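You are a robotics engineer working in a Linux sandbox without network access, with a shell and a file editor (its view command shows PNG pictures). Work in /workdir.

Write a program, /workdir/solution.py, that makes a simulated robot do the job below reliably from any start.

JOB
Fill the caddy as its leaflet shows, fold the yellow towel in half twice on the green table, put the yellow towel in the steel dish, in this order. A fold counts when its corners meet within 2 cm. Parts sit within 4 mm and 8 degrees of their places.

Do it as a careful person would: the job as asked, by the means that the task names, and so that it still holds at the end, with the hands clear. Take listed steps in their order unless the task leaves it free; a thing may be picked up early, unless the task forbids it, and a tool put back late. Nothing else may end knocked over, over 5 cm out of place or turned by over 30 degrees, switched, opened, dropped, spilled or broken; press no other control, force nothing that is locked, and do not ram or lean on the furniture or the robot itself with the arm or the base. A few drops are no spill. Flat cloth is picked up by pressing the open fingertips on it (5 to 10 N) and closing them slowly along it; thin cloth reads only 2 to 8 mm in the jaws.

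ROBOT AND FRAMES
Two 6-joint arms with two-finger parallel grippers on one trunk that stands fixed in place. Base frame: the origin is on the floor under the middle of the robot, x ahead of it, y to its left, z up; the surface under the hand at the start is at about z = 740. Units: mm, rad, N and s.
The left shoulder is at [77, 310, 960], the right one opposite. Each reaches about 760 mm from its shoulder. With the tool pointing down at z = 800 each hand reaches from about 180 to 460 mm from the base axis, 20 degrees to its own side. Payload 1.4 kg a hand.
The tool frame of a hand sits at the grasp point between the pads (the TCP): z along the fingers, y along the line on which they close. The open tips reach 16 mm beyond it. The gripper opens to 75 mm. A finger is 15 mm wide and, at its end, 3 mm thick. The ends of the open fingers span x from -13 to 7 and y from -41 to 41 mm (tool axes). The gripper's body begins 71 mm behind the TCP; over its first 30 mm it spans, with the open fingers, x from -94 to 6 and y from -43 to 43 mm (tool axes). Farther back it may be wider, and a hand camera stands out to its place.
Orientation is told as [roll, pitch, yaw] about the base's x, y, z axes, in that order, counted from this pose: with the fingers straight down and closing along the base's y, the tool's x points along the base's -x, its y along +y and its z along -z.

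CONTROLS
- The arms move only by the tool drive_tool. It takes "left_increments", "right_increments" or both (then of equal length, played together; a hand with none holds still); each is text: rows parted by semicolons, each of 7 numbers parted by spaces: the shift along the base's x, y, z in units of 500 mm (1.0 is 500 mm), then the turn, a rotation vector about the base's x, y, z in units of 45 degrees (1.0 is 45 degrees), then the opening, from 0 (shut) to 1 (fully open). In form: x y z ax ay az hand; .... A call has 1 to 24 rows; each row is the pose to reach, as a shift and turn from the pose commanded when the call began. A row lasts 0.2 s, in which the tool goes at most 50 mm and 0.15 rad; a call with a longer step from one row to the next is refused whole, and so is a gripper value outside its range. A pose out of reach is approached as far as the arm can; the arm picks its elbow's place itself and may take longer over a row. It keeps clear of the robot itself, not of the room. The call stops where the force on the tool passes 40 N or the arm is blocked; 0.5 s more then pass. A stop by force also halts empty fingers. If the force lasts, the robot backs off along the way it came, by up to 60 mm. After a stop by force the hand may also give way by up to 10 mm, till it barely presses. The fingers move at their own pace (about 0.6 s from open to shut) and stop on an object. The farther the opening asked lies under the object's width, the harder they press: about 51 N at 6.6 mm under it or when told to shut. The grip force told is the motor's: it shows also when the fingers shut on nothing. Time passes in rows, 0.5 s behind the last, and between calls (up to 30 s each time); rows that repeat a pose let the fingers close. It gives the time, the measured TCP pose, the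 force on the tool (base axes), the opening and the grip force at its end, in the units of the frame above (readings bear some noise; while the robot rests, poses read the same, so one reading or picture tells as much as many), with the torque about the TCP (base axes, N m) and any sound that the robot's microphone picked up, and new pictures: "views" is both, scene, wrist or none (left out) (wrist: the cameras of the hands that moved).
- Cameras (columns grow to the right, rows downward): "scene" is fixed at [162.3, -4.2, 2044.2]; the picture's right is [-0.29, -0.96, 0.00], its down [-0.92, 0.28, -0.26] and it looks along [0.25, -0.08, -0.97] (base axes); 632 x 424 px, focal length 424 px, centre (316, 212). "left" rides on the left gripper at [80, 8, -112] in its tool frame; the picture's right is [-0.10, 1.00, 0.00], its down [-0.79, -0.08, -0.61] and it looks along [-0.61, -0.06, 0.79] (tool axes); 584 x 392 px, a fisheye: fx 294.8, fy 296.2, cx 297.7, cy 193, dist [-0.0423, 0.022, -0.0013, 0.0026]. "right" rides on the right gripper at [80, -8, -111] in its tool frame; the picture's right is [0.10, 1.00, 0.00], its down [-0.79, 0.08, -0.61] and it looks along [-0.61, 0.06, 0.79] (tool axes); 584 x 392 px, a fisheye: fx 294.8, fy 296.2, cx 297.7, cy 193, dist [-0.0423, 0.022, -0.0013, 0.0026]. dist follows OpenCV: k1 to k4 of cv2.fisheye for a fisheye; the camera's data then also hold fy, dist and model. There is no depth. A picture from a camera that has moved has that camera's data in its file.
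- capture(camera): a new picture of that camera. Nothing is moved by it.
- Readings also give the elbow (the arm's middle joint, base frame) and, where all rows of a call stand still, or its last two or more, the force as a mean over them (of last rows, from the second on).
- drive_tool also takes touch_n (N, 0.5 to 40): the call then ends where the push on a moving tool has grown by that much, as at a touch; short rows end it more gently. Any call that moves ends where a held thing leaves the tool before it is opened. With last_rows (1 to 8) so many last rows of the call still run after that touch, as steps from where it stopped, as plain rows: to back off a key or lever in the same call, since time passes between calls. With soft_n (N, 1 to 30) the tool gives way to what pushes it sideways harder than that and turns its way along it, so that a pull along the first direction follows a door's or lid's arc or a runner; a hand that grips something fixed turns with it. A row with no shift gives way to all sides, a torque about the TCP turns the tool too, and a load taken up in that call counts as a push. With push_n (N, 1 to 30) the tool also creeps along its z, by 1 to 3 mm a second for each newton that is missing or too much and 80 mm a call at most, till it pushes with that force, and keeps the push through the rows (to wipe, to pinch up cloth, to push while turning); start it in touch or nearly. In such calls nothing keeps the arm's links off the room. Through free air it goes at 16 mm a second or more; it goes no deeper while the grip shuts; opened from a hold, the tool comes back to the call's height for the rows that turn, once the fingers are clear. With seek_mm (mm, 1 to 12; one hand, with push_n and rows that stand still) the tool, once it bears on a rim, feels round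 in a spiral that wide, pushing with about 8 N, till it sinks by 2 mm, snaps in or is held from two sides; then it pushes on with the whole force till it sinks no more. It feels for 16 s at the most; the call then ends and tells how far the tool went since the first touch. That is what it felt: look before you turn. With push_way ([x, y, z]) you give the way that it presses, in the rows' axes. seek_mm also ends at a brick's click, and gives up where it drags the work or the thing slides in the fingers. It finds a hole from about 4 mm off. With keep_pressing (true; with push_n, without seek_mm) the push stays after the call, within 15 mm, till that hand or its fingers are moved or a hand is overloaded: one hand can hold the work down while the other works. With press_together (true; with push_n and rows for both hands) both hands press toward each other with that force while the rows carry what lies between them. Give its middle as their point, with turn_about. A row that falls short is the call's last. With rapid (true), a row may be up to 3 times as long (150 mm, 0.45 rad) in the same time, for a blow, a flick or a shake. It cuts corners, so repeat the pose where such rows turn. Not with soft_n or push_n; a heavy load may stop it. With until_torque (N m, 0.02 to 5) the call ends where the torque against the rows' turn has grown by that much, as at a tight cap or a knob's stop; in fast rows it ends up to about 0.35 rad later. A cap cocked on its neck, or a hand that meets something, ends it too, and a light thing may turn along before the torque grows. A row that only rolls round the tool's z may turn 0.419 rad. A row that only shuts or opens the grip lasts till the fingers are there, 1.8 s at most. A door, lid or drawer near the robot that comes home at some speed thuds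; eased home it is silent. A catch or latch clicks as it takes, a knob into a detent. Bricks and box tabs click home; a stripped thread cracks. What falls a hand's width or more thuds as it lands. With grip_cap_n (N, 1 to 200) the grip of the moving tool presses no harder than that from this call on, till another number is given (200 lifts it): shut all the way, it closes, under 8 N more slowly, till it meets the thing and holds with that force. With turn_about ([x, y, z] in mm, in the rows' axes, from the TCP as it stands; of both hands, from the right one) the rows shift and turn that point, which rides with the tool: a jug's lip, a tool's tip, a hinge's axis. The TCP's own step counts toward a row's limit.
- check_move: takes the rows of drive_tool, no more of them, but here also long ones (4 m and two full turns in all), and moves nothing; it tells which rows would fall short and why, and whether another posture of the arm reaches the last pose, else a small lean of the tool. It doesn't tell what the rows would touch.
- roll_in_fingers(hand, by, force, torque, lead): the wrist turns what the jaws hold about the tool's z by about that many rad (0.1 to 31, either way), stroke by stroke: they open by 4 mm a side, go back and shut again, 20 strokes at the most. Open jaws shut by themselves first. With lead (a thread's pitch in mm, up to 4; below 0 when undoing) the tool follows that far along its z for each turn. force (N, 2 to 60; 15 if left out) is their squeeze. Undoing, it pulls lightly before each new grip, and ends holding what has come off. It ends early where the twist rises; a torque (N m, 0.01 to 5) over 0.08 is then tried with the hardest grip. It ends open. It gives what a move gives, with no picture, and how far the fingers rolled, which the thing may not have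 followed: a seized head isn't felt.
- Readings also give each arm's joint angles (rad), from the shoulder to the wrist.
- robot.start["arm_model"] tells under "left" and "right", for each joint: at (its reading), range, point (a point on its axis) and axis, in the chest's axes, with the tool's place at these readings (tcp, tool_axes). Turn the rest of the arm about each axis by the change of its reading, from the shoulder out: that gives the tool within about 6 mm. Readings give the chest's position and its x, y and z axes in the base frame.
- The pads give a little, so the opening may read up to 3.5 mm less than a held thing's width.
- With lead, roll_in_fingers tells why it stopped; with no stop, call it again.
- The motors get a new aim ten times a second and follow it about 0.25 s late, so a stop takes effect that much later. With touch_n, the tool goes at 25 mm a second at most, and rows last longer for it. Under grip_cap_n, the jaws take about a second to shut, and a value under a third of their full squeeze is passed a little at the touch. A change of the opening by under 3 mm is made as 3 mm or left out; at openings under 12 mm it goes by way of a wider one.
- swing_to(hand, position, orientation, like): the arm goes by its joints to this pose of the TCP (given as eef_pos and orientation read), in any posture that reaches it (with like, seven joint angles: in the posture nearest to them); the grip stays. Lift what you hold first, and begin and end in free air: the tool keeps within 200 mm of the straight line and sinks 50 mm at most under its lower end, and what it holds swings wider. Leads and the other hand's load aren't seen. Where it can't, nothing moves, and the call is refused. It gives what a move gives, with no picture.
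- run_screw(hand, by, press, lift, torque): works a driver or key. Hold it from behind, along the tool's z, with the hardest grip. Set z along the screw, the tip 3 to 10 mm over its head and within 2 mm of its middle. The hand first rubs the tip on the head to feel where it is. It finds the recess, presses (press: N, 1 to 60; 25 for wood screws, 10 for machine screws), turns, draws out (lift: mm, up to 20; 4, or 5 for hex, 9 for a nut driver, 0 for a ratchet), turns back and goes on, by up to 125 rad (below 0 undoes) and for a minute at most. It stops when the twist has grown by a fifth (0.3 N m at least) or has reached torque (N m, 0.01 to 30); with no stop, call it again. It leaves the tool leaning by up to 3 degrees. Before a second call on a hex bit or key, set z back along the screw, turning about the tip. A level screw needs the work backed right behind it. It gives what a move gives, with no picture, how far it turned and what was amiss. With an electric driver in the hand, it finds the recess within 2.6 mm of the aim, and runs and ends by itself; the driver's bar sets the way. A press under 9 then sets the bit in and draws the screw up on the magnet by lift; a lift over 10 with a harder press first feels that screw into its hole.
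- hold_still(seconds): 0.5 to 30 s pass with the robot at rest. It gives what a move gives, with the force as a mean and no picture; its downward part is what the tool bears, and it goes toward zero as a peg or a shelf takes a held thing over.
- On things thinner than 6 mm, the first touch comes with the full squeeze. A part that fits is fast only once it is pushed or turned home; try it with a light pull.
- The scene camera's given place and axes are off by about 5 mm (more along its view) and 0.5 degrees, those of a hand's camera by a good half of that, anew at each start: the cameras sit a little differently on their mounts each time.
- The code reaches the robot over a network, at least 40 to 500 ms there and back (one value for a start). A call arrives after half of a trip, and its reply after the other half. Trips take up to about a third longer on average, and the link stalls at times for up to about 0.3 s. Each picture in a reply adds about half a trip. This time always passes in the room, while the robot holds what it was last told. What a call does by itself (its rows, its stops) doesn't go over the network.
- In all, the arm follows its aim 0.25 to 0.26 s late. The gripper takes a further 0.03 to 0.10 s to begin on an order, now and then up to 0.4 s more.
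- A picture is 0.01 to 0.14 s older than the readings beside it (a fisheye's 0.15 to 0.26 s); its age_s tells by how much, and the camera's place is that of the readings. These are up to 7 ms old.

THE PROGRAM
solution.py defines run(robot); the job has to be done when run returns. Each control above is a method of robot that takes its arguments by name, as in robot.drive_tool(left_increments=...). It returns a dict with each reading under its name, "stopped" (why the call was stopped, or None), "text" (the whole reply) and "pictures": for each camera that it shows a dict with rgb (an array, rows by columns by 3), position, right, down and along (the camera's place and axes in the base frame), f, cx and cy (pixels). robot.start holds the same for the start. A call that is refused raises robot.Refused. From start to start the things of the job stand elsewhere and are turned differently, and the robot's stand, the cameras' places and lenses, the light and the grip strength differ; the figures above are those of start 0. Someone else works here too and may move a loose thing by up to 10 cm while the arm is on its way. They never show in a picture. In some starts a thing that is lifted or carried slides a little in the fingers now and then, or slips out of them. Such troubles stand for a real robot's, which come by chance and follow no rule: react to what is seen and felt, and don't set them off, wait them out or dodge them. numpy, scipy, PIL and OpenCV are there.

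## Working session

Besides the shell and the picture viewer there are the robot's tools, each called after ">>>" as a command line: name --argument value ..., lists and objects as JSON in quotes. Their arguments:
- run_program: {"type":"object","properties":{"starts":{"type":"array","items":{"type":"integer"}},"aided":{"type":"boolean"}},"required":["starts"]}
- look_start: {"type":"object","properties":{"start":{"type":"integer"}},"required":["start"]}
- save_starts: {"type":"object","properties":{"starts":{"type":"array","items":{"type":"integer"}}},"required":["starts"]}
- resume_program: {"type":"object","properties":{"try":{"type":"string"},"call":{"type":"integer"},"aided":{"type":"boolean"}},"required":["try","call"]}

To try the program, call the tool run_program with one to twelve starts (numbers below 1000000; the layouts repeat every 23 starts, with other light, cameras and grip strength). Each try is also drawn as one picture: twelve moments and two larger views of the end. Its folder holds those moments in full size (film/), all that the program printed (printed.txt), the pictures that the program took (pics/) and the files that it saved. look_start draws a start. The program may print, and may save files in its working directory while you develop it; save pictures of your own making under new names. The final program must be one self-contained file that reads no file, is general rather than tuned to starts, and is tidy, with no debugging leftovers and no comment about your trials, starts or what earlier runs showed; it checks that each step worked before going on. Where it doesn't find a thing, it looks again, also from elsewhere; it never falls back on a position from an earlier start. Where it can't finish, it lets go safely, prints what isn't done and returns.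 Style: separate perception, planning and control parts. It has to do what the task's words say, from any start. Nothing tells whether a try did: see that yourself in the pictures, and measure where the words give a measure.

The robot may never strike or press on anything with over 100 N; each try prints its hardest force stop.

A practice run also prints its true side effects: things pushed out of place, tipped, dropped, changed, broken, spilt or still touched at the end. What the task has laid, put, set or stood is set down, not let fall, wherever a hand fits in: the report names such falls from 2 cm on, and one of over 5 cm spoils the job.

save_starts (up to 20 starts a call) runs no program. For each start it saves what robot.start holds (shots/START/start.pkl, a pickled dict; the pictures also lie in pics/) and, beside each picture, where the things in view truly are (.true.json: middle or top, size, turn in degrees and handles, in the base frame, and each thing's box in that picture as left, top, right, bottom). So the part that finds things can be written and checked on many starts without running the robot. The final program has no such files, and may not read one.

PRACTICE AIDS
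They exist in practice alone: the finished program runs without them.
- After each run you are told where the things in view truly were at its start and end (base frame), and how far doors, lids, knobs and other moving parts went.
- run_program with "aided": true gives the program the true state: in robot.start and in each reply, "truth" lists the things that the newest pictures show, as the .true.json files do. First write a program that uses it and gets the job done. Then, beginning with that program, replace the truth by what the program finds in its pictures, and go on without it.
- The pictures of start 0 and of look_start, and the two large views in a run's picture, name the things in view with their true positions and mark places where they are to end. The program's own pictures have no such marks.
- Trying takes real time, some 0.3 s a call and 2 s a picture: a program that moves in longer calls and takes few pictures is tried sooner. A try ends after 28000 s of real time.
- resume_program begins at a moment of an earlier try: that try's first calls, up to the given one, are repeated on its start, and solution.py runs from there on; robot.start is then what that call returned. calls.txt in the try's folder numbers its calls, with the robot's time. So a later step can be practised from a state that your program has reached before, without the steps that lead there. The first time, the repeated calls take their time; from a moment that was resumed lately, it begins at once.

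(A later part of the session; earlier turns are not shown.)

```bash
cd /workdir; cat src/d_towel.py
```

```text
from c_things import *  # build: drop

# ======================================================================================
# Perception: the towel
# ======================================================================================
CLOTH_Z = TABLE_Z + 3.0
TOWEL_WIDTH, TOWEL_LENGTH = 278.0, 385.0
LAYER = 6.0
FLAT_FLAW = 1.4


def fit_line(points):
    """A point on the best straight line through the points, its direction and their scatter about it."""
    middle = points.mean(axis=0)
    values, vectors = np.linalg.eigh((points - middle).T @ (points - middle) / len(points))
    direction = vectors[:, -1] * (np.sign(vectors[:, -1] @ (points[-1] - points[0])) or 1.0)
    return middle, direction, math.sqrt(max(values[-2], 0.0))


def crossing(first, second):
    """Where two level lines (point, direction) meet."""
    (p, u), (q, v) = first[:2], second[:2]
    return p + u * np.cross(q - p, v)[2] / (np.cross(u, v)[2] + 1e-9)


class Corner:
    """A corner of the outline; `ahead` leaves it anticlockwise along the outline and `behind` clockwise.

    With `under`, it is the corner of the uppermost layer, which lies on so many others.
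    """

    def __init__(self, point, ahead, behind, flaw=0.0, index=0, under=0):
        self.point, self.ahead, self.behind, self.flaw, self.index, self.under = point, ahead, behind, flaw, index, under
        self.inward = unit(ahead + behind)

    def placed(self, pose):
        return Corner(pose.to_world(self.point), pose.R @ self.ahead, pose.R @ self.behind, self.flaw, self.index, self.under)

    def uppermost(self, view, under):
        """The corner of the uppermost layer here, as the view shows it."""
        frame = Pose(self.point, rot_z(bearing(self.inward) - math.pi / 4))
        ends = layer_ends(view, frame, self.point[2] + LAYER * under, True)
        return Corner(self.point if ends is None else frame.to_world(ends), *frame.R.T[:2], under=under)


class Hem:
    """A short side of the towel that lies free between two corners, named as seen from outside the cloth.

    `flat` names the ends that lie flat; at the other one, if there is one, the cloth is bunched.
    """

    def __init__(self, left, right, flat=()):
        self.left, self.right, self.flat = left, right, list(flat)
        self.span, self.along = np.linalg.norm(right.point - left.point), unit(right.point - left.point)
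        self.flaw = left.flaw + right.flaw + max(TOWEL_WIDTH - 10.0 - self.span, 0.0) / 25.0


class TowelMap:
    """The towel's outline on the table, put together from views."""

    STEP = 2.0

    def __init__(self, middle, half=450.0, cell=2.0, z=CLOTH_Z):
        self.grid, self.z = Grid(np.asarray(middle)[:2] - half, np.asarray(middle)[:2] + half, cell), z
        self.points = self.grid.points(z)
        self.rgb = np.full(self.points.shape, np.nan, np.float32)
        self.quality = np.zeros(self.grid.shape)
        self.bare = np.zeros(self.grid.shape, bool)
        self.mask = self.bare.copy()
        self.outline = np.zeros((0, 3))
        self.eyes = []

    def add(self, view, hidden=None):
        rgb = view.colours(self.points)
        sight = view.camera.pose.p - self.points
        length = np.linalg.norm(sight, axis=-1)
        quality = np.where(np.isfinite(rgb[..., 0]), (sight[..., 2] / length) ** 3 * 300.0 / (length + 300.0), 0.0)
        if hidden is not None:
            quality[hidden(view.camera.pose.p, self.points)] = 0.0
        better = quality > self.quality
        self.rgb[better], self.quality[better] = rgb[better], quality[better]
        self.bare |= ndimage.binary_erosion(is_table(rgb) & (quality > 0.1))
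        self.eyes.append(view.camera.pose.p)
        self._trace()

    def _trace(self):
        mask = ndimage.binary_closing(is_towel(self.rgb) & ~self.bare, iterations=2)
        labels, count = ndimage.label(ndimage.binary_opening(mask))
        sizes = np.bincount(labels.ravel())[1:] * self.grid.cell ** 2
        if count == 0 or sizes.max() < 1500.0:
            self.mask, self.outline = np.zeros_like(mask), np.zeros((0, 3))
            return
        self.mask = ndimage.binary_fill_holes(ndimage.binary_dilation(labels == sizes.argmax() + 1) & mask)
        fine = cv2.resize(cv2.GaussianBlur(self.mask.astype(np.float32), (0, 0), 0.7), None, fx=2, fy=2)
        contours = cv2.findContours((fine > 0.42).astype(np.uint8), cv2.RETR_EXTERNAL, cv2.CHAIN_APPROX_NONE)[0]
        points = self.grid.place(max(contours, key=len)[:, 0, ::-1] / 2.0 - 0.25, self.z)
        points = ndimage.gaussian_filter1d(points, 1.0, axis=0, mode="wrap")
        points = points[::-1] if np.cross(points, np.roll(points, -1, axis=0))[:, 2].sum() < 0 else points
        run = np.concatenate([[0.0], np.cumsum(np.linalg.norm(np.diff(points, axis=0), axis=1))])
        self.outline = np.stack([np.interp(np.arange(0.0, run[-1], self.STEP), run, axis) for axis in points.T], 1)

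    @property
    def area(self):
        return self.mask.sum() * self.grid.cell ** 2

    @property
    def middle(self):
        return self.points[self.mask].mean(axis=0)

    def doubtful(self, least=0.2):
        """Points of the outline next to which the table has not been seen well."""
        near = ndimage.minimum_filter(self.quality, 7)
        return self.outline[self.grid.lookup(near, self.outline) < least]

    def stretch(self, index, first, last):
        """The outline from `first` to `last` mm onward from the point with this index."""
        steps = np.arange(round(first / self.STEP), round(last / self.STEP), 1 if last > first else -1)
        return self.outline[(index + steps) % len(self.outline)]

    def corners(self):
        """The outline's convex corners, those most like a flat, free corner of the cloth first."""
        if len(self.outline) < 60:
            return []
        ahead, behind = (np.roll(self.outline, k, axis=0) - self.outline for k in (-10, 10))
        angles = np.arctan2(np.cross(ahead, behind)[:, 2], np.sum(ahead * behind, axis=1)) % (2 * math.pi)
        peaks = (angles == ndimage.minimum_filter1d(angles, 17, mode="wrap")) & (angles < 2.5)
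        shade = np.nan_to_num(self.rgb[..., 0])
        seen = ndimage.minimum_filter(self.quality, 5) > 0.05
        corners = []
        for index in np.flatnonzero(peaks):
            lines = [fit_line(self.stretch(index, sign * 6.0, sign * 46.0)) for sign in (1.0, -1.0)]
            point, angle = crossing(*lines), math.acos(np.clip(lines[0][1] @ lines[1][1], -1.0, 1.0))
            blunt = np.linalg.norm(self.stretch(index, -10.0, 10.0) - point, axis=1).min()
            point = point if blunt < 8.0 else self.outline[index]
            patch = point + np.array([a * lines[0][1] + b * lines[1][1]
                                      for a in range(7, 46, 4) for b in range(7, 46, 4) if a + b < 62])
            tones = self.grid.lookup(shade, patch)
            flaw = ((angle - math.pi / 2) / 0.3) ** 2 + (max(blunt - 2.0, 0.0) / 3.0) ** 2
            flaw += (lines[0][2] ** 2 + lines[1][2] ** 2) / 1.2 ** 2 + (tones.std() / (tones.mean() + 1) / 0.1) ** 2
            if self.grid.lookup(seen, self.stretch(index, -20.0, 20.0)).min() > 0.5:
                corners.append(Corner(point, lines[0][1], lines[1][1], math.sqrt(flaw), index))
        return sorted(corners, key=lambda corner: corner.flaw)

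    def tips(self):
        """The corners by how likely they are the cloth's own: in a heap, those stand out farthest."""
        return sorted(self.corners(), key=lambda corner: corner.flaw - min(np.linalg.norm(corner.point - self.middle), 165.0) / 10.0)

    def corner_near(self, point, reach=30.0):
        near = [corner for corner in self.corners() if np.linalg.norm((corner.point - point)[:2]) < reach]
        return near[0] if near else None

    def hem_end(self, held, hem):
        """The corner whose hem, "ahead" or "behind", runs straight to a hand that holds its other end; or None."""
        for corner in self.corners():
            toward = at_height(held - corner.point, 0.0)
            if corner.flaw < 3.5 and 185.0 < np.linalg.norm(toward) < TOWEL_WIDTH + 8.0 and getattr(corner, hem) @ unit(toward) > 0.85:
                return corner
        return None

    def straight_run(self, corner, sign):
        """How far the outline runs on from the corner, ahead (1) or behind (-1), without a bend."""
        points = self.stretch(corner.index, 0.0, sign * 420.0)
        chords = line_of_sight(points[0], points[10:])[0]
        turned = np.sum(chords[:-12] * line_of_sight(points[10:-12], points[22:])[0], axis=1) < 0.87
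        return self.STEP * (14 + np.argmax([*turned, True]))

    def hems(self, left_at=None):
        """The stretches of the outline that are short sides of the towel, the flattest first.

        `left_at` tells where a corner has just been left, which may be too bunched to show as one.
        """
        hems, shade = [], np.nan_to_num(self.rgb[..., 0])
        for left, right in itertools.permutations([corner for corner in self.corners() if corner.flaw < 5.0], 2):
            hem, run = Hem(left, right), self.STEP * ((right.index - left.index) % len(self.outline))
            if not -55.0 < hem.span - TOWEL_WIDTH < 12.0 or run > 1.1 * hem.span:
                continue
            edge, inward = self.stretch(left.index, 16.0, run - 16.0), np.cross(UP, hem.along)
            border = self.grid.lookup(shade, edge[:, None] + np.outer((8.0, 14.0, 20.0, 26.0), inward))
            for end, strip, along in (("left", border[:-35], left.ahead), ("right", border[35:], -right.behind)):
                if getattr(hem, end).flaw < FLAT_FLAW and along @ hem.along > 0.92 and strip.std() < 0.08 * strip.mean():
                    hem.flat.append(end)
            if hem.flat and np.abs((edge - left.point) @ inward).max() < 20.0:
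                hems.append(hem)
        for end, along in (("left", "ahead"), ("right", "behind")) if left_at is not None and not hems else ():
            corner = self.hem_end(left_at, along)
            if corner is not None and corner.flaw < FLAT_FLAW:
                bunch = Corner(corner.point + (TOWEL_WIDTH - 20.0) * unit(left_at - corner.point), UP, UP, 4.0)
                hems.append(Hem(corner, bunch, [end]) if end == "left" else Hem(bunch, corner, [end]))
        return sorted(hems, key=lambda hem: (-len(hem.flat), hem.flaw))

    def rectangle(self, yaw=0.0):
        """The rectangle that fits the outline's sides, with its x axis near this yaw."""
        turn = math.radians(cv2.minAreaRect(self.outline[:, :2].astype(np.float32))[2])
        frame = Pose(self.middle, rot_z(yaw + wrap(4 * (turn - yaw)) / 4))
        for _ in range(2):
            local = frame.to_local(self.outline)[:, :2]
            scaled = (local - (local.max(axis=0) + local.min(axis=0)) / 2) / np.ptp(local, axis=0)
            sides = [(sign * scaled[:, axis] > 0.25) & (np.abs(scaled[:, 1 - axis]) < 0.4)
                     for axis in (0, 1) for sign in (-1, 1)]
            slopes = [np.polyfit(local[side, 1 - k // 2], local[side, k // 2], 1)[0] for k, side in enumerate(sides)]
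            low, high = np.reshape([np.median(local[side, k // 2]) for k, side in enumerate(sides)], (2, 2)).T
            frame = frame @ Pose((*(low + high) / 2, 0.0), rot_z(np.mean(slopes * np.array([-1, -1, 1, 1]))))
        return Rectangle(frame, high - low, np.abs(np.max(np.abs(frame.to_local(self.outline)[:, :2]) - (high - low) / 2, axis=1)))


class Rectangle:
    """The folded towel's frame and size, and how far its outline strays from that."""

    def __init__(self, frame, size, strays=0.0):
        self.frame, self.size, self.stray = frame, size, float(np.quantile(strays, 0.95))

    def corner_frame(self, x, y):
        """The frame at a corner (x and y are 1 or -1) whose axes run inward along the sides."""
        return self.frame @ Pose((x * self.size[0] / 2, y * self.size[1] / 2, 0.0), np.diag([-x, -y, 1.0]))

    def corner(self, x, y, under=0):
        frame = self.corner_frame(x, y)
        return Corner(frame.p, *frame.R.T[:2][::int(x * y)], under=under)

    def corners(self):
        return [self.corner(x, y) for x, y in ((-1, 1), (-1, -1), (1, -1), (1, 1))]

    def fits(self, length, width):
        return self.stray < 14.0 and all(-12.0 < excess < 24.0 for excess in self.size - (length, width))


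def layer_ends(view, corner, z, uppermost):
    """Where the uppermost layer, or else the cloth as a whole, ends at this corner frame; None if that is not seen.

    Lines are followed outward from within the cloth: a layer's edge shows as a sudden fall in brightness.
    """
    run, depths = np.arange(65.0, -30.0, -0.5), np.array([15.0, 15.0, 0.0])
    for axis, spread in ((0, 30.0), (1, 30.0), (0, 14.0), (1, 14.0)):
        lines = depths[1 - axis] + np.linspace(4.0, 4.0 + spread, 12)
        rgb = view.colours(at_height(corner.p, z) + lines[:, None, None] * corner.R[:, 1 - axis]
                           + run[:, None] * corner.R[:, axis])
        shade = ndimage.gaussian_filter(np.log(rgb[..., 0] + rgb[..., 1] + 10.0), 0.7)
        ends = (rgb[..., 0] < 1.35 * rgb[..., 2])[:, 3:-2] | uppermost & (shade[:, :-5] - shade[:, 5:] > 0.13)
        if ends.any(axis=1).mean() < 0.7:
            return None
        depths[axis] = np.median(run[ends.argmax(axis=1)][ends.any(axis=1)]) - (2.0 if uppermost else 1.0)
    return depths


class Heap(Thing):
    """The towel as something to keep clear of: a mound over its outline."""

    def __init__(self, towel):
        self.grid, self.middle = towel.grid, towel.middle
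        self.gaps = towel.grid.cell * (ndimage.distance_transform_edt(~towel.mask)
                                       - ndimage.distance_transform_edt(towel.mask))

    def distance(self, points):
        gaps, heights = self.grid.lookup(self.gaps, points, 200.0), np.asarray(points)[..., 2] - TABLE_Z
        return np.maximum(np.maximum(gaps + 8.0, heights - 55.0), 0.7 * (gaps + heights))

    def hides(self, eye, points):
        rays = line_of_sight(eye, points)[0]
        return np.any([self.distance(points - back * rays) < -3.0 for back in (10.0, 25.0, 40.0)], axis=0)
```

```bash
cd /workdir; cat src/f_rig.py src/g_moves.py
```

```text
from e_cloth import *  # build: drop

# ======================================================================================
# Control: the arms, moved in true poses
# ======================================================================================
MOST_ROWS = 24
JOINT_STIFFNESS = 1000.0 * np.array([80.0, 80.0, 80.0, 10.0, 10.0, 10.0])


class Arm:
    """One arm's latest readings and the pose that it was last told to take."""

    def __init__(self, side, start):
        self.side = side
        self.kinematics = Kinematics(start["arm_model"][side], np.array(start["chest position"], float))
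        self.take(start)
        self.aim, self.opening = self.read, FULL_OPENING
        self.aim_is_exact = True
        self.nominal_mount = self.read.inverse() @ Camera(start["pictures"][side]).pose

    def take(self, reply):
        def reading(name):
            return np.array(reply[f"{self.side}_{name}"], float)

        turn = Rotation.from_euler("xyz", reading("orientation")).as_matrix()
        self.read = Pose(reading("eef_pos"), turn @ FINGERS_DOWN)
        self.q = reading("joint angles")[list(Kinematics.MOVING)]
        self.force = reading("mean force" if f"{self.side}_mean force" in reply else "wrist_force")
        self.width = float(reading("grip_width"))

    def give(self, pose, force, point):
        """How far the command must lie beyond `pose` for the hand to exert `force` at `point`."""
        q = self.kinematics.inverse(pose)[0]
        tool, points, axes = self.kinematics.chain(q)
        torques = np.cross(axes, point - points) @ force
        return tool.twist_to(self.kinematics.forward(q + torques / JOINT_STIFFNESS))


class Rig:
    """Drives the robot: turns true poses into rows, follows the commands and takes pictures."""

    def __init__(self, robot):
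        self.robot = robot
        self.arms = {side: Arm(side, robot.start) for side in SIDES}
        self.kinematics = {side: arm.kinematics for side, arm in self.arms.items()}
        self.calibration = Calibration(self.kinematics)
        self.reply, self.at_rest = robot.start, True
        for side, arm in self.arms.items():
            view = View(side, robot.start["pictures"][side], arm.read, arm.q, arm.width)
            self.calibration.mounts[side] = measure_mount([view], arm.nominal_mount)

    def hand(self, side):
        """Where the hand truly is."""
        return self.calibration.true_tool(side, self.arms[side].read, self.arms[side].q)

    def drive(self, paths, openings=None, **options):
        """Play commanded poses (and openings in mm) row by row; tells whether all rows ran."""
        openings = openings or {}
        count = max(len(rows) for rows in (*paths.values(), *openings.values()))
        for first in range(0, count, MOST_ROWS):
            arguments = {}
            for side in {*paths, *openings}:
                arm = self.arms[side]
                path, widths = paths.get(side, [arm.aim]), openings.get(side, [arm.opening])
                rows = []
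                for k in range(first, min(count, first + MOST_ROWS)):
                    pose, width = path[min(k, len(path) - 1)], widths[min(k, len(widths) - 1)]
                    twist = arm.aim.twist_to(pose)
                    numbers = [*twist[:3] / 500, *twist[3:] / (math.pi / 4), np.clip(width / FULL_OPENING, 0, 1)]
                    rows.append(" ".join(f"{number:.5f}" for number in numbers))
                arguments[f"{side}_increments"] = "; ".join(rows)
                arm.aim, arm.opening = pose, width
            self.take(self.robot.drive_tool(views="none", **arguments, **options))
            if self.reply["stopped"] is not None or "out of reach" in self.reply["text"]:
                for side in {*paths, *openings}:
                    self.arms[side].aim, self.arms[side].aim_is_exact = self.arms[side].read, False
                return False
        return True

    def renew_aim(self, side):
        """In free air, give the arm its aim anew if a call that ended early has left that in doubt."""
        arm = self.arms[side]
        if arm.aim_is_exact:
            return
        angles = Rotation.from_matrix(arm.aim.R @ FINGERS_DOWN.T).as_euler("xyz")
        note('renew', side, arm.aim.twist_to(arm.read) * [1, 1, 1, 57, 57, 57])
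        try:
            self.take(self.robot.swing_to(hand=side, position=arm.aim.p.tolist(), orientation=angles.tolist(),
                                          like=[float(angle) for angle in self.reply[f"{side}_joint angles"]]))
        except self.robot.Refused as refusal:
            note('refused', refusal)
            return
        note('renewed', side, arm.aim.twist_to(arm.read) * [1, 1, 1, 57, 57, 57], self.reply['stopped'])
        arm.aim_is_exact = self.reply["stopped"] is None

    def take(self, reply):
        self.reply, self.at_rest = reply, False
        for arm in self.arms.values():
            arm.take(reply)

    def follow(self, ways, step=45.0, turn=0.13, rest=1, openings=None, **options):
        """Move the hands through true poses on straight lines; all hands pass their n-th pose together."""
        paths = {side: [] for side in ways}
        for k in range(max(len(way) for way in ways.values())):
            legs = {}
            for side, way in ways.items():
                start = paths[side][-1] if paths[side] else self.arms[side].aim
                legs[side] = (start, self.calibration.reading_for(side, way[min(k, len(way) - 1)]))
            count = max(len(straight(start, end, step, turn)) for start, end in legs.values())
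            for side, (start, end) in legs.items():
                paths[side] += [start.toward(end, (n + 1) / count) for n in range(count)]
        return self.drive({side: path + path[-1:] * rest for side, path in paths.items()}, openings, **options)

    def move(self, side, *way, opening=None, **options):
        return self.follow({side: way}, openings=None if opening is None else {side: [opening]}, **options)

    def play(self, side, poses, openings=None):
        """Move the hand through true poses, one a row."""
        path = [self.calibration.reading_for(side, pose) for pose in poses]
        return self.drive({side: straight(self.arms[side].aim, path[0]) + path[1:]}, openings and {side: openings})

    def nudge(self, twists, step=20.0, rest=1, **options):
        """Shift the commands by these twists, whatever they were."""
        paths = {side: straight(self.arms[side].aim, self.arms[side].aim.nudged(twist), step, 0.1)
                 for side, twist in twists.items()}
        return self.drive({side: path + path[-1:] * rest for side, path in paths.items()}, **options)

    def settle(self, goals, tolerance=0.6, rounds=3):
        """Correct the commands until the hands rest at these true poses."""
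        for _ in range(rounds):
            misses = {side: self.hand(side).twist_to(goal) for side, goal in goals.items()}
            misses = {side: miss for side, miss in misses.items()
                      if max(np.linalg.norm(miss[:3]), 60 * np.linalg.norm(miss[3:])) > tolerance}
            if not misses or not self.nudge(misses):
                break

    def grip(self, openings, rows=4, **options):
        """Bring the fingers to these openings (mm) evenly over so many rows."""
        ramps = {side: list(np.linspace(self.arms[side].opening, width, rows + 1)[1:])
                 for side, width in openings.items()}
        return self.drive({}, ramps, **options)

    def picture(self, side):
        """A new view from the resting hand, placed by the arm's model."""
        if not self.at_rest:
            self.take(self.robot.hold_still(seconds=0.5))
            self.at_rest = True
        arm = self.arms[side]
        picture = self.robot.capture(camera=side)["pictures"][side]
        read = Camera(picture).pose @ arm.nominal_mount.inverse()
        view = View(side, picture, read, arm.kinematics.inverse(read)[0], arm.width)
        view.mask_hand(self.calibration.mounts[side])
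        self.calibration.place(view)
        return view
from f_rig import *  # build: drop

# Hand poses (x, y, z, yaw, tilt) from which the cameras together see all of the table that the arms reach.
STATIONS = {"left": [(280, 230, 960, -0.15, -0.05), (400, 130, 1000, -0.35, 0.15), (450, 170, 1010, -0.15, 0.45),
                     (460, 400, 1010, 0.1, 0.35), (330, 450, 970, 0.3, 0.05)],
            "right": [(280, -570, 970, -0.6, 0.05), (400, -520, 1010, -0.3, 0.3), (460, -300, 1010, 0.0, 0.45),
                      (410, -130, 1000, 0.2, 0.2), (260, -110, 960, 0.6, 0.0)]}
STATION_SHIFTS = ((0.0, 0.0, 0.0), (-25.0, 45.0, 25.0), (-10.0, -45.0, -15.0))


class Trouble(Exception):
    """A step did not go as planned; whoever asked for it may look again and retry."""


class Load:
    """A part in a hand, at `grip` in the tool frame."""

    def __init__(self, name, grip):
        self.name, self.shape, self.grip = name, SHAPES[name], grip

    def balls(self):
        balls = self.shape.balls()
        return np.column_stack([self.grip.to_world(balls[:, :3]), balls[:, 3]])

    def solid(self, hand):
        return Solid(self.shape, hand @ self.grip)


class Operator:
    """Planned moves and looks, shared by the steps of the job."""

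    def __init__(self, robot):
        self.rig = Rig(robot)
        self.calibration = self.rig.calibration
        self.scene = Scene(self.calibration)
        self.space = Space(self.scene)
        self.loads = {side: None for side in SIDES}
        self.surveys = 0

    def note_arms(self):
        for side in SIDES:
            self.space.note_arm(side, self.rig.hand(side), self.rig.arms[side].opening)

    def go(self, side, goal, opening=None, ignore=(), lift=0.0, again=True):
        """Take the hand to a true pose through free air, after lifting it straight up by `lift`."""
        self.note_arms()
        width, load = max(self.rig.arms[side].width, opening or 0.0), self.loads[side]
        start = self.rig.hand(side).shifted(lift * UP)
        way = self.space.route(side, start, goal, width, load and load.balls(), ignore)
        if way is None:
            raise Trouble(f"the {side} hand has no free way")
        first = straight(self.rig.hand(side), start, 20.0) + [start] if lift else []
        if not self.rig.move(side, *first, *way, opening=opening, step=49.5, turn=0.148):
            note('cut', self.rig.reply['text'][:260])
            if again and self.rig.reply["stopped"] is None:
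                return self.go(side, goal, opening, ignore, again=False)
            raise Trouble(f"the {side} hand was stopped on its way")
        if goal.p[2] > TABLE_Z + 150.0:
            self.rig.renew_aim(side)
        self.rig.settle({side: goal}, 9.0, 1)
        if np.linalg.norm(self.rig.hand(side).p - goal.p) > 15.0:
            raise Trouble(f"the {side} hand has not arrived")

    def rise(self, side, height):
        """Lift the hand by up to this much, as straight as its reach allows."""
        hand = self.rig.hand(side)
        for rise in np.arange(height, 0.0, -10.0):
            goal = self.space.lifted(side, hand, hand.p[2] + rise)
            if goal is not None and np.linalg.norm((goal.p - hand.p)[:2]) < 0.4 * rise:
                self.rig.move(side, goal, step=20.0)
                return

    def rest_pose(self, side):
        sign = 1.0 if side == "left" else -1.0
        return Pose((260.0, sign * 520.0, 960.0), hand_axes(sign * 0.8, 0.1))

    def park(self, side):
        if np.linalg.norm(self.rig.hand(side).p - self.rest_pose(side).p) > 30.0:
            self.go(side, self.rest_pose(side))

    def look(self, side, expect_caddy=False):
        """A view from the hand, placed exactly; the scene learns from it."""
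        view = self.rig.picture(side)
        held = [load.solid(self.rig.hand(hand)) for hand, load in self.loads.items() if load]
        view.shows_caddy = self.scene.align(view, held)
        if view.shows_caddy is False and expect_caddy:
            view.shows_caddy = self.scene.find_caddy([view], held)
        self.scene.check_parts(view, held)
        return view

    def view(self, side, points, heights, avoid=(), expect_caddy=False):
        """Move the open hand to where its camera shows the points, and look."""
        self.note_arms()
        pose = self.space.viewpoint(side, np.atleast_2d(points), heights, self.rig.hand(side), avoid)
        if pose is None:
            raise Trouble(f"the {side} hand has no place to look from")
        self.go(side, pose, None if self.loads[side] else FULL_OPENING)
        return self.look(side, expect_caddy)

    def survey(self):
        """Look over the whole table with both hands, from other places each time, and find everything anew."""
        views, shift = [], STATION_SHIFTS[self.surveys % len(STATION_SHIFTS)]
        self.surveys += 1
        for side in SIDES if self.scene.things else ():
            self.park(side)
        for stations in zip(*STATIONS.values()):
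            goals = {side: Pose(np.add(station[:3], shift), hand_axes(*station[3:]))
                     for side, station in zip(STATIONS, stations)}
            ways = {side: self.space.sweep(side, self.rig.hand(side), goal) for side, goal in goals.items()}
            self.rig.follow(ways, 49.5, 0.148, rest=2, openings={side: [FULL_OPENING] for side in SIDES})
            views += [self.rig.picture(side) for side in SIDES]
        self.scene.take_in(views, [load.name for load in self.loads.values() if load])
```

```bash
cd /workdir; ls runs | tr '\n' ' '; echo; ls src_019; grep -n "V4\|def second\|def fold_\|def middle" src_019/*.py | head -20; for d in runs/019_*; do echo $d $(grep -m1 "lost" $d/dbg.txt | cut -c1-60) "|" $(grep "f2\|dish" $d/printed.txt | cut -c1-150); done
```

```text
003_start0 004_start0 004_start3 004_start7 005_start10 005_start15 005_start2 005_start4 006_start7 007_start10 007_start18 007_start2 008_start13 008_start14 008_start20 008_start3 008_start4 008_start6 008_start8 008_start9 009_start20 009_start21 009_start4 009_start6 009_start8 009_start9 010_start10 010_start2 010_start21 010_start9 011_start10 011_start2 011_start21 011_start9 012_start0 012_start1 012_start12 012_start13 012_start14 012_start17 012_start19 012_start2 012_start20 012_start3 012_start5 012_start8 013_start0 013_start20 013_start3 013_start5 014_start20 014_start5 015_start0 015_start12 015_start5 015_start8 016_start0 016_start12 016_start14 016_start16 016_start17 016_start20 016_start3 016_start5 016_start7 016_start9 017_start9 018_start0 018_start1 018_start10 018_start2 018_start21 018_start3 018_start4 018_start5 018_start6 018_start7 018_start8 018_start9 019_start34 019_start35 019_start36 019_start37 019_start38 019_start39 019_start40 019_start41 019_start42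 019_start43 019_start44 019_start45 020_start35 021_start36 022_start46 022_start47 022_start48 022_start49 022_start50 022_start51 022_start52 022_start53 022_start54 022_start55 022_start56 022_start57 023_start54 024_start54 025_start54 026_start54 027_start54 028_start54 029_start54 030_start54 031_start54 032_start54 033_start54 034_start54 035_start54 036_start54 037_start54 038_start54 039_start54 040_start54 041_start54 042_start54 043_start54 
__pycache__
a_geom.py
b_calib.py
c_things.py
d_scene.py
d_towel.py
dev.py
e_cloth.py
e_space.py
e_transfer.py
f_rig.py
g_moves.py
h_caddy.py
i_towel.py
m0.py
x0.py
x1.py
x2.py
src_019/d_towel.py:93:    def middle(self):
runs/019_start34 15 lost set() V 3 22 |
runs/019_start35 15 lost set() V 1 22 | f2 206 149 -3 e10 [ 12. -15. -9.] e23 [21. -7. 4.] max 22.0 call 328
runs/019_start36 15 lost set() V 1 15 | f2 218 143 0 e10 [-52. -17. -6.] e23 [-10. 12. 0.] max 55.0 call 350
runs/019_start37 15 lost set() V 1 28 |
runs/019_start38 15 lost set() V 4 28 |
runs/019_start39 15 lost set() V 3 22 |
runs/019_start40 15 lost set() V 4 15 | f2 189 278 -7 e10 [ 6. -119. 7.] e23 [ 40. 110. 5.] max 275.0 call 267
runs/019_start41 15 lost set() V 1 22 |
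runs/019_start42 15 lost set() V 4 22 |
runs/019_start43 15 lost set() V 3 28 |
runs/019_start44 15 lost set() V 3 15 | f2 242 172 -4 e10 [10. -8. 0.] e23 [ 52. -24. 19.] max 65.0 call 247
runs/019_start45 15 lost set() V 4 22 | f2 200 157 1 e10 [24. -6. 10.] e23 [ 26. -32. 4.] max 96.0 call 397
```

```bash
cd /workdir; for r in 030 037 038 039 040 041 042 043; do echo == $r; grep -h "pinch" runs/${r}_*/dbg.txt | cut -c1-110; done; cat w/pics.py w/crop.py w/tops.py
```

```text
== 030
== 037
340 pinch right 36.0 3.0 tilt 17.86 width 2.6
349 pinch left 36.0 3.0 tilt 10.01 width 6.7
== 038
340 pinch right 36.0 3.0 tilt 17.86 width 2.2
348 pinch left 36.0 3.0 tilt 10.01 width 2.6
392 pinch right 52.0 11.0 tilt 32.09 width 7.4
401 pinch left 52.0 11.0 tilt 26.59 width 6.7
== 039
340 pinch right 36.0 3.0 tilt 17.86 width 2.4
348 pinch left 36.0 3.0 tilt 10.01 width 2.6
== 040
340 pinch right 36.0 3.0 tilt 17.86 width 2.2
348 pinch left 36.0 3.0 tilt 10.01 width 2.6
393 pinch left 52.0 11.0 tilt 26.59 width 7.0
402 pinch right 52.0 11.0 tilt 32.09 width 7.0
== 041
340 pinch right 36.0 3.0 tilt 17.86 width 2.4
349 pinch left 36.0 3.0 tilt 10.01 width 2.6
== 042
340 pinch right 36.0 3.0 tilt 17.86 width 2.4
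349 pinch left 36.0 3.0 tilt 10.01 width 2.6
392 pinch left 38.0 10.0 tilt 27.39 width 5.8
401 pinch right 38.0 10.0 tilt 32.74 width 3.5
== 043
340 pinch right 36.0 3.0 tilt 17.86 width 2.4
349 pinch left 36.0 3.0 tilt 10.01 width 2.2
395 pinch left 48.0 11.0 tilt 26.75 width 3.8
415 pinch left 52.0 12.0 tilt 26.59 width 7.2
424 pinch right 48.0 11.0 tilt 46.12 width 7.0
478 pinch right 70.0 14.0 tilt 10.83 width 11.2
481 pinched four 1320[509,-235,749] [-24,35,4] [-26,41,30] [-9,35,34] max 49  tips [ 468. -178.  761.]
import sys,glob; sys.path.insert(0,'/workdir/src'); sys.path.insert(0,'/workdir/w')
import dev,cv2; from mont import mont
# usage: pics.py run[,run..] from to [cols] [scale] [cams]
runs=sys.argv[1].split(','); a,b=int(sys.argv[2]),int(sys.argv[3]); cols=int(sys.argv[4]) if len(sys.argv)>4 else 4; sc=float(sys.argv[5]) if len(sys.argv)>5 else .75
cams=sys.argv[6] if len(sys.argv)>6 else 'slr'
ims=[];lab=[]
for run in runs:
  for n,name,kw,r in dev.load(f'/workdir/runs/{run}/log.pkl',False):
    if a<=n<=b:
        for c,p in r['pictures'].items():
            if c[0] in cams: ims.append(cv2.imdecode(p['rgb'],1)[...,::-1].copy()); lab.append(f'{run[-7:]} {n}{c[0]}')
mont(ims,cols,'/workdir/w/a.png',scale=sc,labels=lab); print(len(ims))
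import sys; sys.path.insert(0,'/workdir/src'); sys.path.insert(0,'/workdir/w')
import dev,cv2; from mont import mont
# crop.py run from to cols cams [x0 y0 x1 y1 scale]
a,b,cols=map(int,sys.argv[2:5]); cams=sys.argv[5]; x0,y0,x1,y1,sc=[float(v) for v in sys.argv[6:11]] or (190,70,410,220,1.5); ims=[];lab=[]
for run in sys.argv[1].split(','):
  for n,name,kw,r in dev.load(f'/workdir/runs/{run}/log.pkl',False):
    for c,p in r['pictures'].items():
        if a<=n<=b and c[0] in cams: ims.append(cv2.resize(cv2.imdecode(p['rgb'],1)[int(y0):int(y1),int(x0):int(x1),::-1],None,fx=sc,fy=sc,interpolation=cv2.INTER_CUBIC)); lab.append(f'{run[-2:]} {n}{c[0]}')
mont(ims,cols,'/workdir/w/a.png',scale=1,labels=lab); print(len(ims))
import sys,glob; sys.path.insert(0,'/workdir/w'); from mont import mont
import numpy as np
runs=sorted(glob.glob(f'/workdir/runs/{sys.argv[1]}*')); sc=float(sys.argv[2]) if len(sys.argv)>2 else .75
F=[sorted(glob.glob(r+'/top_*.png')) for r in runs]; n=max(map(len,F)); ims=[];lab=[]
for r,f in zip(runs,F):
    ims+=f+[np.zeros((9,9,3),np.uint8)]*(n-len(f)); lab+=[r.split('start')[-1]+' '+x.split('top_')[-1][:-4] for x in f]+['']*(n-len(f))
cols=n*max(1,int(1900/(300*sc*n)))
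mont(ims,cols,'/workdir/w/a.png',scale=sc,labels=lab)
```

```bash
cd /workdir; cut -c1-220 runs/030_start54/dbg.txt | head -60; echo; cut -c1-220 runs/031_start54/dbg.txt | head -50; ls runs/030_start54; python -c "import mujoco" 2>&1; pip list 2>/dev/null | head -40
```

```text
339 pressed z in/out 2.48 -1.69 [-0.2 -1.1 12. ]
348 TRIAL 60 10 5 14 width 5.0 corners rel tips {2: array([1., 4., 8.]), 3: array([-11.,   4.,   3.])} pairs [317,89,743][6,-3,7] [312,-184,743][15,-5,6]
360 pressed z in/out 5.74 -1.44 [-0.3 -0.7  9.5]
369 TRIAL 60 10 9 10 width 7.0 corners rel tips {2: array([3., 3., 7.]), 3: array([-12.,   3.,   1.])} pairs [313,80,743][2,-11,7] [306,-187,743][15,-4,4]
381 pressed z in/out 3.22 -1.71 [-1.3  0.7 10.6]
390 TRIAL 45 10 6 12 width 6.6 corners rel tips {2: array([4., 4., 7.]), 3: array([-12.,   4.,  -1.])} pairs [309,74,743][0,-15,7] [302,-193,743][14,-7,1]
401 pressed z in/out 2.24 -0.06 [-0.8 -1.1 14.5]
410 TRIAL 70 10 3 16 width 7.7 corners rel tips {2: array([-2.,  5.,  2.]), 3: array([-18.,   3.,   8.])} pairs [307,70,743][-1,-16,7] [300,-192,743][12,-9,1]
420 end pairs [305,65,743][-2,-18,7] [309,-215,743][-15,15,0]  tips

354 TRIAL 2 52 10 7 11 1.0 z [ 4.6 -1.3] width 5.9 held [array([6., 2., 7.]), array([-6.,  2., -0.])] after [array([  0., -18., -31.]), array([-15., -13., -34.])] moved [[-4.0, -8.0], [-7.0, -14.0], [2.0, -3.0], [2.0, -1
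375 TRIAL 2 52 10 7 11 12.0 z [ 4.3 -1.5] width 6.9 held [array([ 1.,  3., 12.]), array([-15.,  -6.,  17.])] after [array([  2., -32., -33.]), array([-21., -31., -33.])] moved [[1.0, -5.0], [3.0, -16.0], [1.0, -17.0], [-
381 rect pairs [311,76,743][-1,-18,7] [322,-208,743][-20,11,0] [400.4 -72.5 743. ] -0.02 [199.8 289.8] 4
384 sight right (array([13.1,  4. ,  0.2]), 0.0)
389 pinch right 40.0 4.0 tilt 11.4 width 5.9
392 sight left (array([ -8.6, -41.2,  -0.2]), 0.0)
397 pinch left 40.0 4.0 tilt 0.0 width 3.8
404 hang pairs [277,59,791][-11,7,335] [293,-207,823][-36,22,305]  tips [ 268. -169. 1144.] [ 269.   57. 1143.]
441 TRIAL 1 48 10 4 8 1.0 z [ 2.3 -1.4] width 2.6 held [array([ 5.,  3., 20.])] after [array([ -4., -25., -31.])] moved [[-7.0, -16.0], [-5.0, -1.0], [0.0, 0.0], [6.0, -14.0]]
460 TRIAL 1 48 10 4 8 wipe z [ 2.3 -1.5] width 2.6 held [array([ 1.,  2., 16.])] after [array([ -6., -25., -33.])] moved [[-10.0, -15.0], [-6.0, -0.0], [3.0, -2.0], [3.0, -12.0]]
479 TRIAL 1 40 10 3 8 1.0 z [ 1.7 -1.4] width 2.6 held [array([-5.,  1., 17.])] after [array([-12., -23., -29.])] moved [[-14.0, -17.0], [-10.0, -1.0], [2.0, -3.0], [1.0, -17.0]]
500 TRIAL 1 56 10 6 7 1.0 z [ 4.2 -1.4] width 2.7 held [array([ 4., -0., 21.])] after [array([ -5., -37., -29.])] moved [[-16.0, -23.0], [-12.0, -2.0], [7.0, -4.0], [4.0, -15.0]]
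521 TRIAL 1 48 10 2 10 1.0 z [ 0.4 -1.8] width 2.6 held [array([ 2.,  0., 20.])] after [array([-11., -25., -26.])] moved [[0.0, 0.0], [0.0, 0.0], [1.0, -0.0], [0.0, -8.0]]
calls.txt
dbg.txt
film
film.png
log.pkl
pics
printed.txt
solution.py
```

```bash
cd /workdir; sed -n '/385/,$p' runs/040_start54/dbg.txt | cut -c1-230 | tail -42; echo; tail -45 runs/043_start54/dbg.txt | cut -c1-230
```

```text
421 near four 2301[358,-143,744] [-58,39,4] [27,9,58] [27,9,60] max 90  tips [432.  -5. 798.] [ 385. -137.  800.]
421 TROUBLE the hands cannot carry the towel there

361 lower left (array([306.6, -39.4, 742.7]), 0.4, array([ 6.6, -7.5, -0. ]))
362 lower right (array([ 468.9, -258.7,  743.4]), 0.5, array([7.6, 6.5, 0. ]))
362 near pairs [314,-35,743][96,-22,71] [479,-253,743][108,-23,59]  tips [ 560. -183.  803.] [404.  -6. 801.]
365 lower left (array([306.4, -39. , 743.1]), 0.4, array([ 7. , -7.1,  0. ]))
366 lower right (array([ 469.1, -258.4,  743. ]), 0.5, array([ 7.2,  6.9, -0. ]))
366 before pairs [314,-35,743][50,-6,48] [479,-253,743][41,-1,35]  tips [ 496. -208.  779.] [357. -25. 777.]
370 pressed pairs [314,-35,743][23,-4,22] [479,-254,743][14,-1,11]  tips
371 opened pairs [313,-31,743][9,-3,13] [479,-253,743][6,5,4]  tips
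375 left pairs [314,-32,743][7,-2,14] [479,-253,743][6,5,9]  tips
385 rect pairs [314,-32,743][7,-2,14] [479,-253,743][6,5,9] [468.7 -87.5 743. ] 0.64 [200.8 283.3] 3
385 saved f1r
385 side tug left [10.7 14.1 19.7]
389 sight left (array([-0.8, -2. ,  6. ]), 1.0)
395 pinch left 48.0 11.0 tilt 26.75 width 3.8
401 pressed pairs [327,-15,743][1,6,12] [482,-247,743][-5,5,9]  tips
405 opened pairs [324,-19,743][1,6,13] [482,-247,743][-4,6,9]  tips
409 sight left (array([10.8,  2.3, -0. ]), 0.6)
415 pinch left 52.0 12.0 tilt 26.59 width 7.2
419 sight right (array([27.5, 33.9,  0.3]), 1.1)
424 pinch right 48.0 11.0 tilt 46.12 width 7.0
427 both pairs [338,-7,760][8,-1,8] [477,-228,743][-3,6,9]  tips [454.  60. 756.] [373.  -4. 761.]
427 swing [408.4  29.  743. ] [288.4 -51.  743. ] -0.39
431 swung pairs [500,-219,743][-6,4,9] [249,-138,770][7,1,15]  tips [311.   1. 768.] [ 270. -112.  776.]
435 lower left (array([550.2, -28.2, 748.6]), 1.9, array([-6.1, -7.9, -0. ]))
436 lower right (array([ 490.8, -226.6,  743. ]), 4.7, array([-9. ,  4.4, -0. ]))
439 lower left None
440 lower right (array([ 494.3, -227.4,  743. ]), 2.6, array([-7.9,  6.1, -0. ]))
440 near four 3201[500,-219,743] [-6,4,9] [-55,-19,67] [-42,-21,73] max 58  tips [508. -85. 801.] [ 467. -197.  807.]
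443 lower left (array([550.6, -26.4, 748.3]), 2.1, array([-6.9, -7.3, -0. ]))
444 lower right (array([ 494.1, -227.8,  743. ]), 2.7, array([-7.3,  6.9, -0. ]))
444 before four 3201[500,-219,743] [-6,5,9] [-57,-13,52] [-45,-13,62] max 59  tips [492. -69. 796.] [ 464. -186.  797.]
451 pressed four 3210[501,-219,743] [-6,5,4] [-24,-8,38] [-32,-4,41] max 32  tips
455 opened four 3201[496,-218,742] [-5,4,4] [-21,-22,15] [23,-8,49] max 46  tips
459 left four 1320[540,-249,743] [-50,14,0] [-56,18,5] [-43,-11,14] max 59  tips
463 rect four 1320[540,-249,743] [-50,14,0] [-56,18,5] [-43,-11,14] max 59 [ 489.  -127.2  743. ] -0.39 [175.9 203.9] 12
463 saved f2
470 dish [ 340.2 -491.5  755. ] [ 337.9 -487.8  755. ]
478 pinch right 70.0 14.0 tilt 10.83 width 11.2
481 pinched four 1320[509,-235,749] [-24,35,4] [-26,41,30] [-9,35,34] max 49  tips [ 468. -178.  761.]
485 lifted four 1320[475,-205,966] [-24,37,3] [-25,43,28] [-8,37,33] max 49  tips [ 434. -145.  978.]
489 over four 1320[413,-523,963] [29,22,8] [35,27,32] [37,10,40] max 45  tips [ 451. -490.  976.]
493 laid four 1320[254,-525,777] [23,26,6] [35,31,28] [37,12,36] max 46  tips [ 289. -486.  787.]
500 pressed four 1320[237,-528,751] [18,30,7] [31,34,29] [33,16,37] max 47  tips
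504 opened four 1302[227,-563,747] [-3,55,0] [-23,40,4] [0,61,5] max 61  tips
511 rect four 1302[227,-563,747] [-52,17,0] [-47,-7,3] [-56,22,5] max 60 [ 322.1 -487.7  750. ] -1.72 [173.8 201. ] 9
```

```bash
cd /workdir; cat w/fake.py; grep -n "def hand_axes" -A12 src/a_geom.py; grep -n "def tip_pose" -A5 src/*.py; sed -n 1,172p src/e_space.py
```

```text
"""offline smoke test of sites"""
import sys,os,glob,time; sys.path.insert(0,'/workdir/w'); sys.path.insert(0,'/workdir/src'); os.chdir('/tmp/rp')
from x2 import *
np.set_printoptions(precision=0,suppress=True,linewidth=200); seen=set()
R0=Rectangle(Pose((0,0,0),np.eye(3)),np.array([200.,278.]))
for r in sorted(glob.glob('/workdir/runs/0[12][289]*/state_caddy.pkl'),reverse=True):
    n=int(r.split('start')[1].split('/')[0])
    if n%23 in seen: continue
    seen.add(n%23); op=pickle.load(open(r,'rb'))[0]; C=ClothPlanner(op.space); y=C.caddy_berth(); cal=op.calibration
    if y>cal.caddy.p[1]: cal.state[cal.CADDY][1]=y; op.scene.follow_caddy()
    pin=lambda f:{s:f.pinch(s,R0.corner(-1,OUTWARD[s])) for s in SIDES}
    t=time.time(); S=[C.fold_site(pin(FIRST_FOLD)),C.flat_site(pin(FIRST_FOLD))]; more=''
    if S[0]:
        f=Rectangle(S[0].shifted(100*S[0].R[:,0]),np.array([200.,280.])); tug=C.side_tug(f); L=Pose(f.frame.to_world((tug.cost,120,0)),f.frame.R@rot_z(-math.pi/2))
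        sw=C.swing(pin(SECOND_FOLD),L); more=[int(tug.cost)]
        if sw: E=sw[-1]; h=C.hem_hands(pin(SECOND_FOLD),E,200.,242,20); more+=[L.p[:2],E.p[:2],round(bearing(E.R[:,0]),2),[round(math.asin(h[s].R[2,1]),2) for s in SIDES],round(C.room_for(Rectangle(E.shifted(121*E.R[:,0]),np.array([278,200.]))))]
    print(n,n%23,'caddy',cal.caddy.p[:2],'dish',op.scene.things['dish'].pose.p[:2],*[s and (*s.p[:2].astype(int).tolist(),round(bearing(s.R[:,0]),2)) for s in S],*more,'%.0fs'%(time.time()-t))
61:def hand_axes(yaw, tilt=0.0, lean=0.0):
62-    """Tool axes: fingers down, camera looking along `yaw`, tips tilted that way and leant to its left."""
63-    return rot_z(yaw) @ rot((lean, 0.0, 0.0)) @ rot((0.0, -tilt, 0.0)) @ FINGERS_DOWN
64-
65-
66-class Pose:
67-    """A rigid placement: position p (mm) and axes R (as columns)."""
68-
69-    def __init__(self, p, R):
70-        self.p = np.array(p, float)
71-        self.R = np.array(R, float)
72-
73-    def __matmul__(self, other):
src/e_space.py:40:def tip_pose(point, axes):
src/e_space.py-41-    """The hand with these axes whose fingertips reach down to `point`."""
src/e_space.py-42-    tips = axes @ np.array([0.0, 0.0, TIP_REACH])
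src/e_space.py-43-    lowest = tips[2] - 6.5 * abs(axes[2, 0])
src/e_space.py-44-    return Pose(np.asarray(point, float) - (tips[0], tips[1], lowest), axes)
src/e_space.py-45-
from d_scene import *  # build: drop

# ======================================================================================
# Planning: free space, routes and viewpoints
# ======================================================================================
FULL_OPENING = 75.0
TIP_REACH = 19.0
ROW_STEP, ROW_TURN = 45.0, 0.13


def other(side):
    return SIDES[1 - SIDES.index(side)]


def straight(start, end, step=ROW_STEP, turn=ROW_TURN):
    """Poses along a straight line, at most `step` mm and `turn` rad apart."""
    twist = start.twist_to(end)
    count = max(1, math.ceil(max(np.linalg.norm(twist[:3]) / step, np.linalg.norm(twist[3:]) / turn) - 1e-6))
    return [start.nudged(twist * (k + 1) / count) for k in range(count)]


@functools.lru_cache(maxsize=None)
def hand_balls(side, opening):
    """The hand as balls (x, y, z, radius) in its tool frame."""
    balls = []
    for sign in (1.0, -1.0):
        for z in (TIP_REACH - 2, 8.0, 0.0, -8.0, -16.0, -24.0, -32.0, -42.0, -54.0):
            thick, far = finger_thickness(z), finger_far_edge(z)
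            for share in np.linspace(0.0, 1.0, 2 + int((6.0 - far) / 12)):
                x = 5.0 + share * (far - 4.0)
                balls.append((x, sign * (opening / 2 + 1.0 + thick * (1.0 - 0.6 * share) - 2.0), z, 2.0))
                balls.append((x, sign * (opening / 2 + 2.0), z, 2.0))
    balls += [(x, y, -72.0, 13.0) for x in np.linspace(-88, -5, 6) for y in np.linspace(-38, 38, 6)]
    balls += [(-44.0, 0.0, z, 33.0) for z in (-105.0, -135.0, -165.0)]
    across = 8.0 if side == "left" else -8.0
    balls += [(x, across, -122.0, 7.0) for x in np.linspace(-5, 65, 6)] + [(88.0, across, -121.0, 22.0)]
    return np.array(balls)


def tip_pose(point, axes):
    """The hand with these axes whose fingertips reach down to `point`."""
    tips = axes @ np.array([0.0, 0.0, TIP_REACH])
    lowest = tips[2] - 6.5 * abs(axes[2, 0])
    return Pose(np.asarray(point, float) - (tips[0], tips[1], lowest), axes)


class Space:
    """What the arms must keep clear of, and ways for them that do."""

    def __init__(self, scene):
        self.scene, self.calibration = scene, scene.calibration
        self.kinematics = {side: errors.kinematics for side, errors in self.calibration.errors.items()}
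        post = Shape((0, 0), (68, 0, "black"), (68, 300, "black"), (0, 300, "black"))
        self.body = [PLATE, Block.box(Pose((-60.0, 0.0, 1300.0), np.eye(3)), (60.0, 60.0, 600.0))]
        self.body += [Solid.standing(post, self.kinematics[side].base) for side in SIDES]
        self.arms = {}

    def reaches(self, side, pose, least=0.04):
        kinematics = self.kinematics[side]
        margin = kinematics.margin(pose)
        if margin < least - 0.1 or margin > least + 0.25:
            return margin > least
        return kinematics.margin(self.calibration.reading_for(side, pose)) > least

    def balls(self, side, pose, opening, load=None):
        """The hand, what it holds (balls in the tool frame), the wrist and the forearm as balls."""
        hand = hand_balls(side, round(opening))
        hand = hand if load is None else np.vstack([hand, load])
        kinematics = self.kinematics[side]
        joints = kinematics.chain(kinematics.inverse(pose)[0])[1]
        links = [joints[3] + share * (joints[2] - joints[3]) for share in np.linspace(0.0, 0.8, 5)]
        links += [joints[4], (joints[3] + joints[4]) / 2]
        return np.vstack([np.column_stack([pose.to_world(hand[:, :3]), hand[:, 3]]),
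                          np.column_stack([links, np.full(len(links), 38.0)])])

    def note_arm(self, side, pose, opening):
        self.arms[side] = self.balls(side, pose, opening)

    @staticmethod
    def gap(first, second):
        """The least distance between two arms' balls, less the berth that the robot itself gives their links."""
        radii = [balls[:, 3] + 14.0 * (balls[:, 3] > 30.0) for balls in (first, second)]
        return float(np.min(distance.cdist(first[:, :3], second[:, :3]) - radii[0][:, None] - radii[1]))

    def clearance(self, side, pose, opening, load=None, ignore=()):
        """The least distance from the arm to the things, the robot's body and (unless ignored) the other arm."""
        balls = self.balls(side, pose, opening, load)
        gaps = [min(thing.gap(balls) for thing in self.body)]
        if gaps[0] < 35.0:
            as_read = self.balls(side, self.calibration.reading_for(side, pose), opening)
            gaps.append(min(thing.gap(as_read) for thing in self.body) - 6.0)
        gaps += [thing.gap(balls) for name, thing in self.scene.things.items() if name not in ignore]
        bulky = balls[balls[:, 3] > 5.0]
        gaps.append(np.min(bulky[:, 2] - bulky[:, 3]) - TABLE_Z)
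        if other(side) in self.arms and "arm" not in ignore:
            gaps.append(self.gap(balls, self.arms[other(side)]) - 10.0)
        return float(min(gaps))

    def lifted(self, side, pose, z):
        """The pose at another height, drawn back toward the shoulder as far as reach demands."""
        back = -heading(self.kinematics[side].azimuth(pose.p))
        for retreat in np.arange(0.0, 200.0, 12.0):
            trial = Pose(at_height(pose.p + retreat * back, z), pose.R)
            if self.reaches(side, trial, 0.07):
                return trial
        return None

    def sweep(self, side, start, end):
        """Poses on the way that the joints take from one pose to another, with the height kept even."""
        kinematics = self.kinematics[side]
        first, last = kinematics.inverse(start)[0], kinematics.inverse(end)[0]
        count = max(len(straight(start, end)), math.ceil(np.abs(last - first)[0] * 550 / ROW_STEP),
                    math.ceil(np.abs(last - first)[3:].max() / ROW_TURN * 0.8))
        poses = []
        for share in np.arange(1, count) / count:
            pose = kinematics.forward(first + share * (last - first))
            level = Pose(at_height(pose.p, start.p[2] + share * (end.p[2] - start.p[2])), pose.R)
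            poses.append(level if kinematics.margin(level) > 0.16 else pose)
        return poses + [end]

    def route(self, side, start, goal, opening, load=None, ignore=(), margin=18.0):
        """True poses that lead from start to goal, as low as the things between them allow; None if none do."""
        ends = [self.clearance(side, pose, opening, load, ignore) for pose in (start, goal)]
        best = (-np.inf, None)
        low, high = sorted((start.p[2], goal.p[2]))
        for z in [None] + [z for z in np.arange(low + 30.0, max(high, 1000.0) + 31.0, 35.0)]:
            first, last = (pose if z is None or pose.p[2] >= z else self.lifted(side, pose, z)
                           for pose in (start, goal))
            if first is None or last is None:
                continue
            way = (straight(start, first) if first is not start else []) + self.sweep(side, first, last)
            way += straight(last, goal) if last is not goal else []
            slack = np.inf
            for before, after in zip([start] + way, way):
                for pose in (before.toward(after, 0.5), after):
                    need = min(margin, *(end - 1.0 + 0.15 * np.linalg.norm((pose.p - place.p)[:2])
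                                         for end, place in zip(ends, (start, goal))))
                    slack = min(slack, self.clearance(side, pose, opening, load, ignore) - need)
                if slack < best[0]:
                    break
            if slack > best[0] and all(self.reaches(side, pose, 0.0) for pose in way):
                best = (slack, way)
            if best[0] >= 0.0:
                break
        return best[1] if best[0] > -0.5 * margin else None

    def viewpoint(self, side, points, heights, near=None, avoid=(), turns=(0.0, 0.5, -0.5, 1.1, -1.1, 1.6, -1.6)):
        """The hand pose whose camera shows most of the points, seen steeply; None if there is none."""
        mount, kinematics = self.calibration.mounts[side], self.kinematics[side]
        middle = points.mean(axis=0)
        azimuth = kinematics.azimuth(middle)
        trials = []
        for turn, tilt, height, aim in itertools.product(turns, (-0.15, 0.0, 0.2, 0.4, 0.6, 0.8), heights,
                                                         (0.15, 0.3, 0.45)):
            axes = rot_z(azimuth) @ rot((0.0, -tilt, 0.0)) @ rot_z(turn) @ FINGERS_DOWN
            sight = axes @ np.array([-math.sin(aim), 0.0, math.cos(aim)])
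            eye = middle + sight * height / sight[2]
            pose = Pose(eye - axes @ mount.p, axes)
            if sight[2] > -0.4 or kinematics.margin(pose) < 0.05 or np.linalg.norm((pose.p - kinematics.base)[:2]) < 200.0:
                continue
            local = (points - eye) @ axes
            ahead, across = np.arctan2(-local[:, 0], local[:, 2]), np.arctan2(local[:, 1], local[:, 2])
            shown = (ahead > 0.05) & (ahead < 0.52) & (np.abs(across) < 0.8)
            steep = (eye - points)[:, 2] / np.linalg.norm(eye - points, axis=1)
            score = np.mean(shown * steep) - 0.02 * abs(turn) - 0.05 * abs(aim - 0.3)
            score -= 0.0 if near is None else 1e-4 * np.linalg.norm(pose.p - near.p)
            score -= sum(0.5 for seen in avoid if np.linalg.norm(seen - eye) < 70.0)
            trials.append((score, pose))
        for score, pose in sorted(trials, key=lambda trial: -trial[0]):
            if self.reaches(side, pose, 0.12) and self.clearance(side, pose, FULL_OPENING) > 25.0:
                return pose
        return None
```

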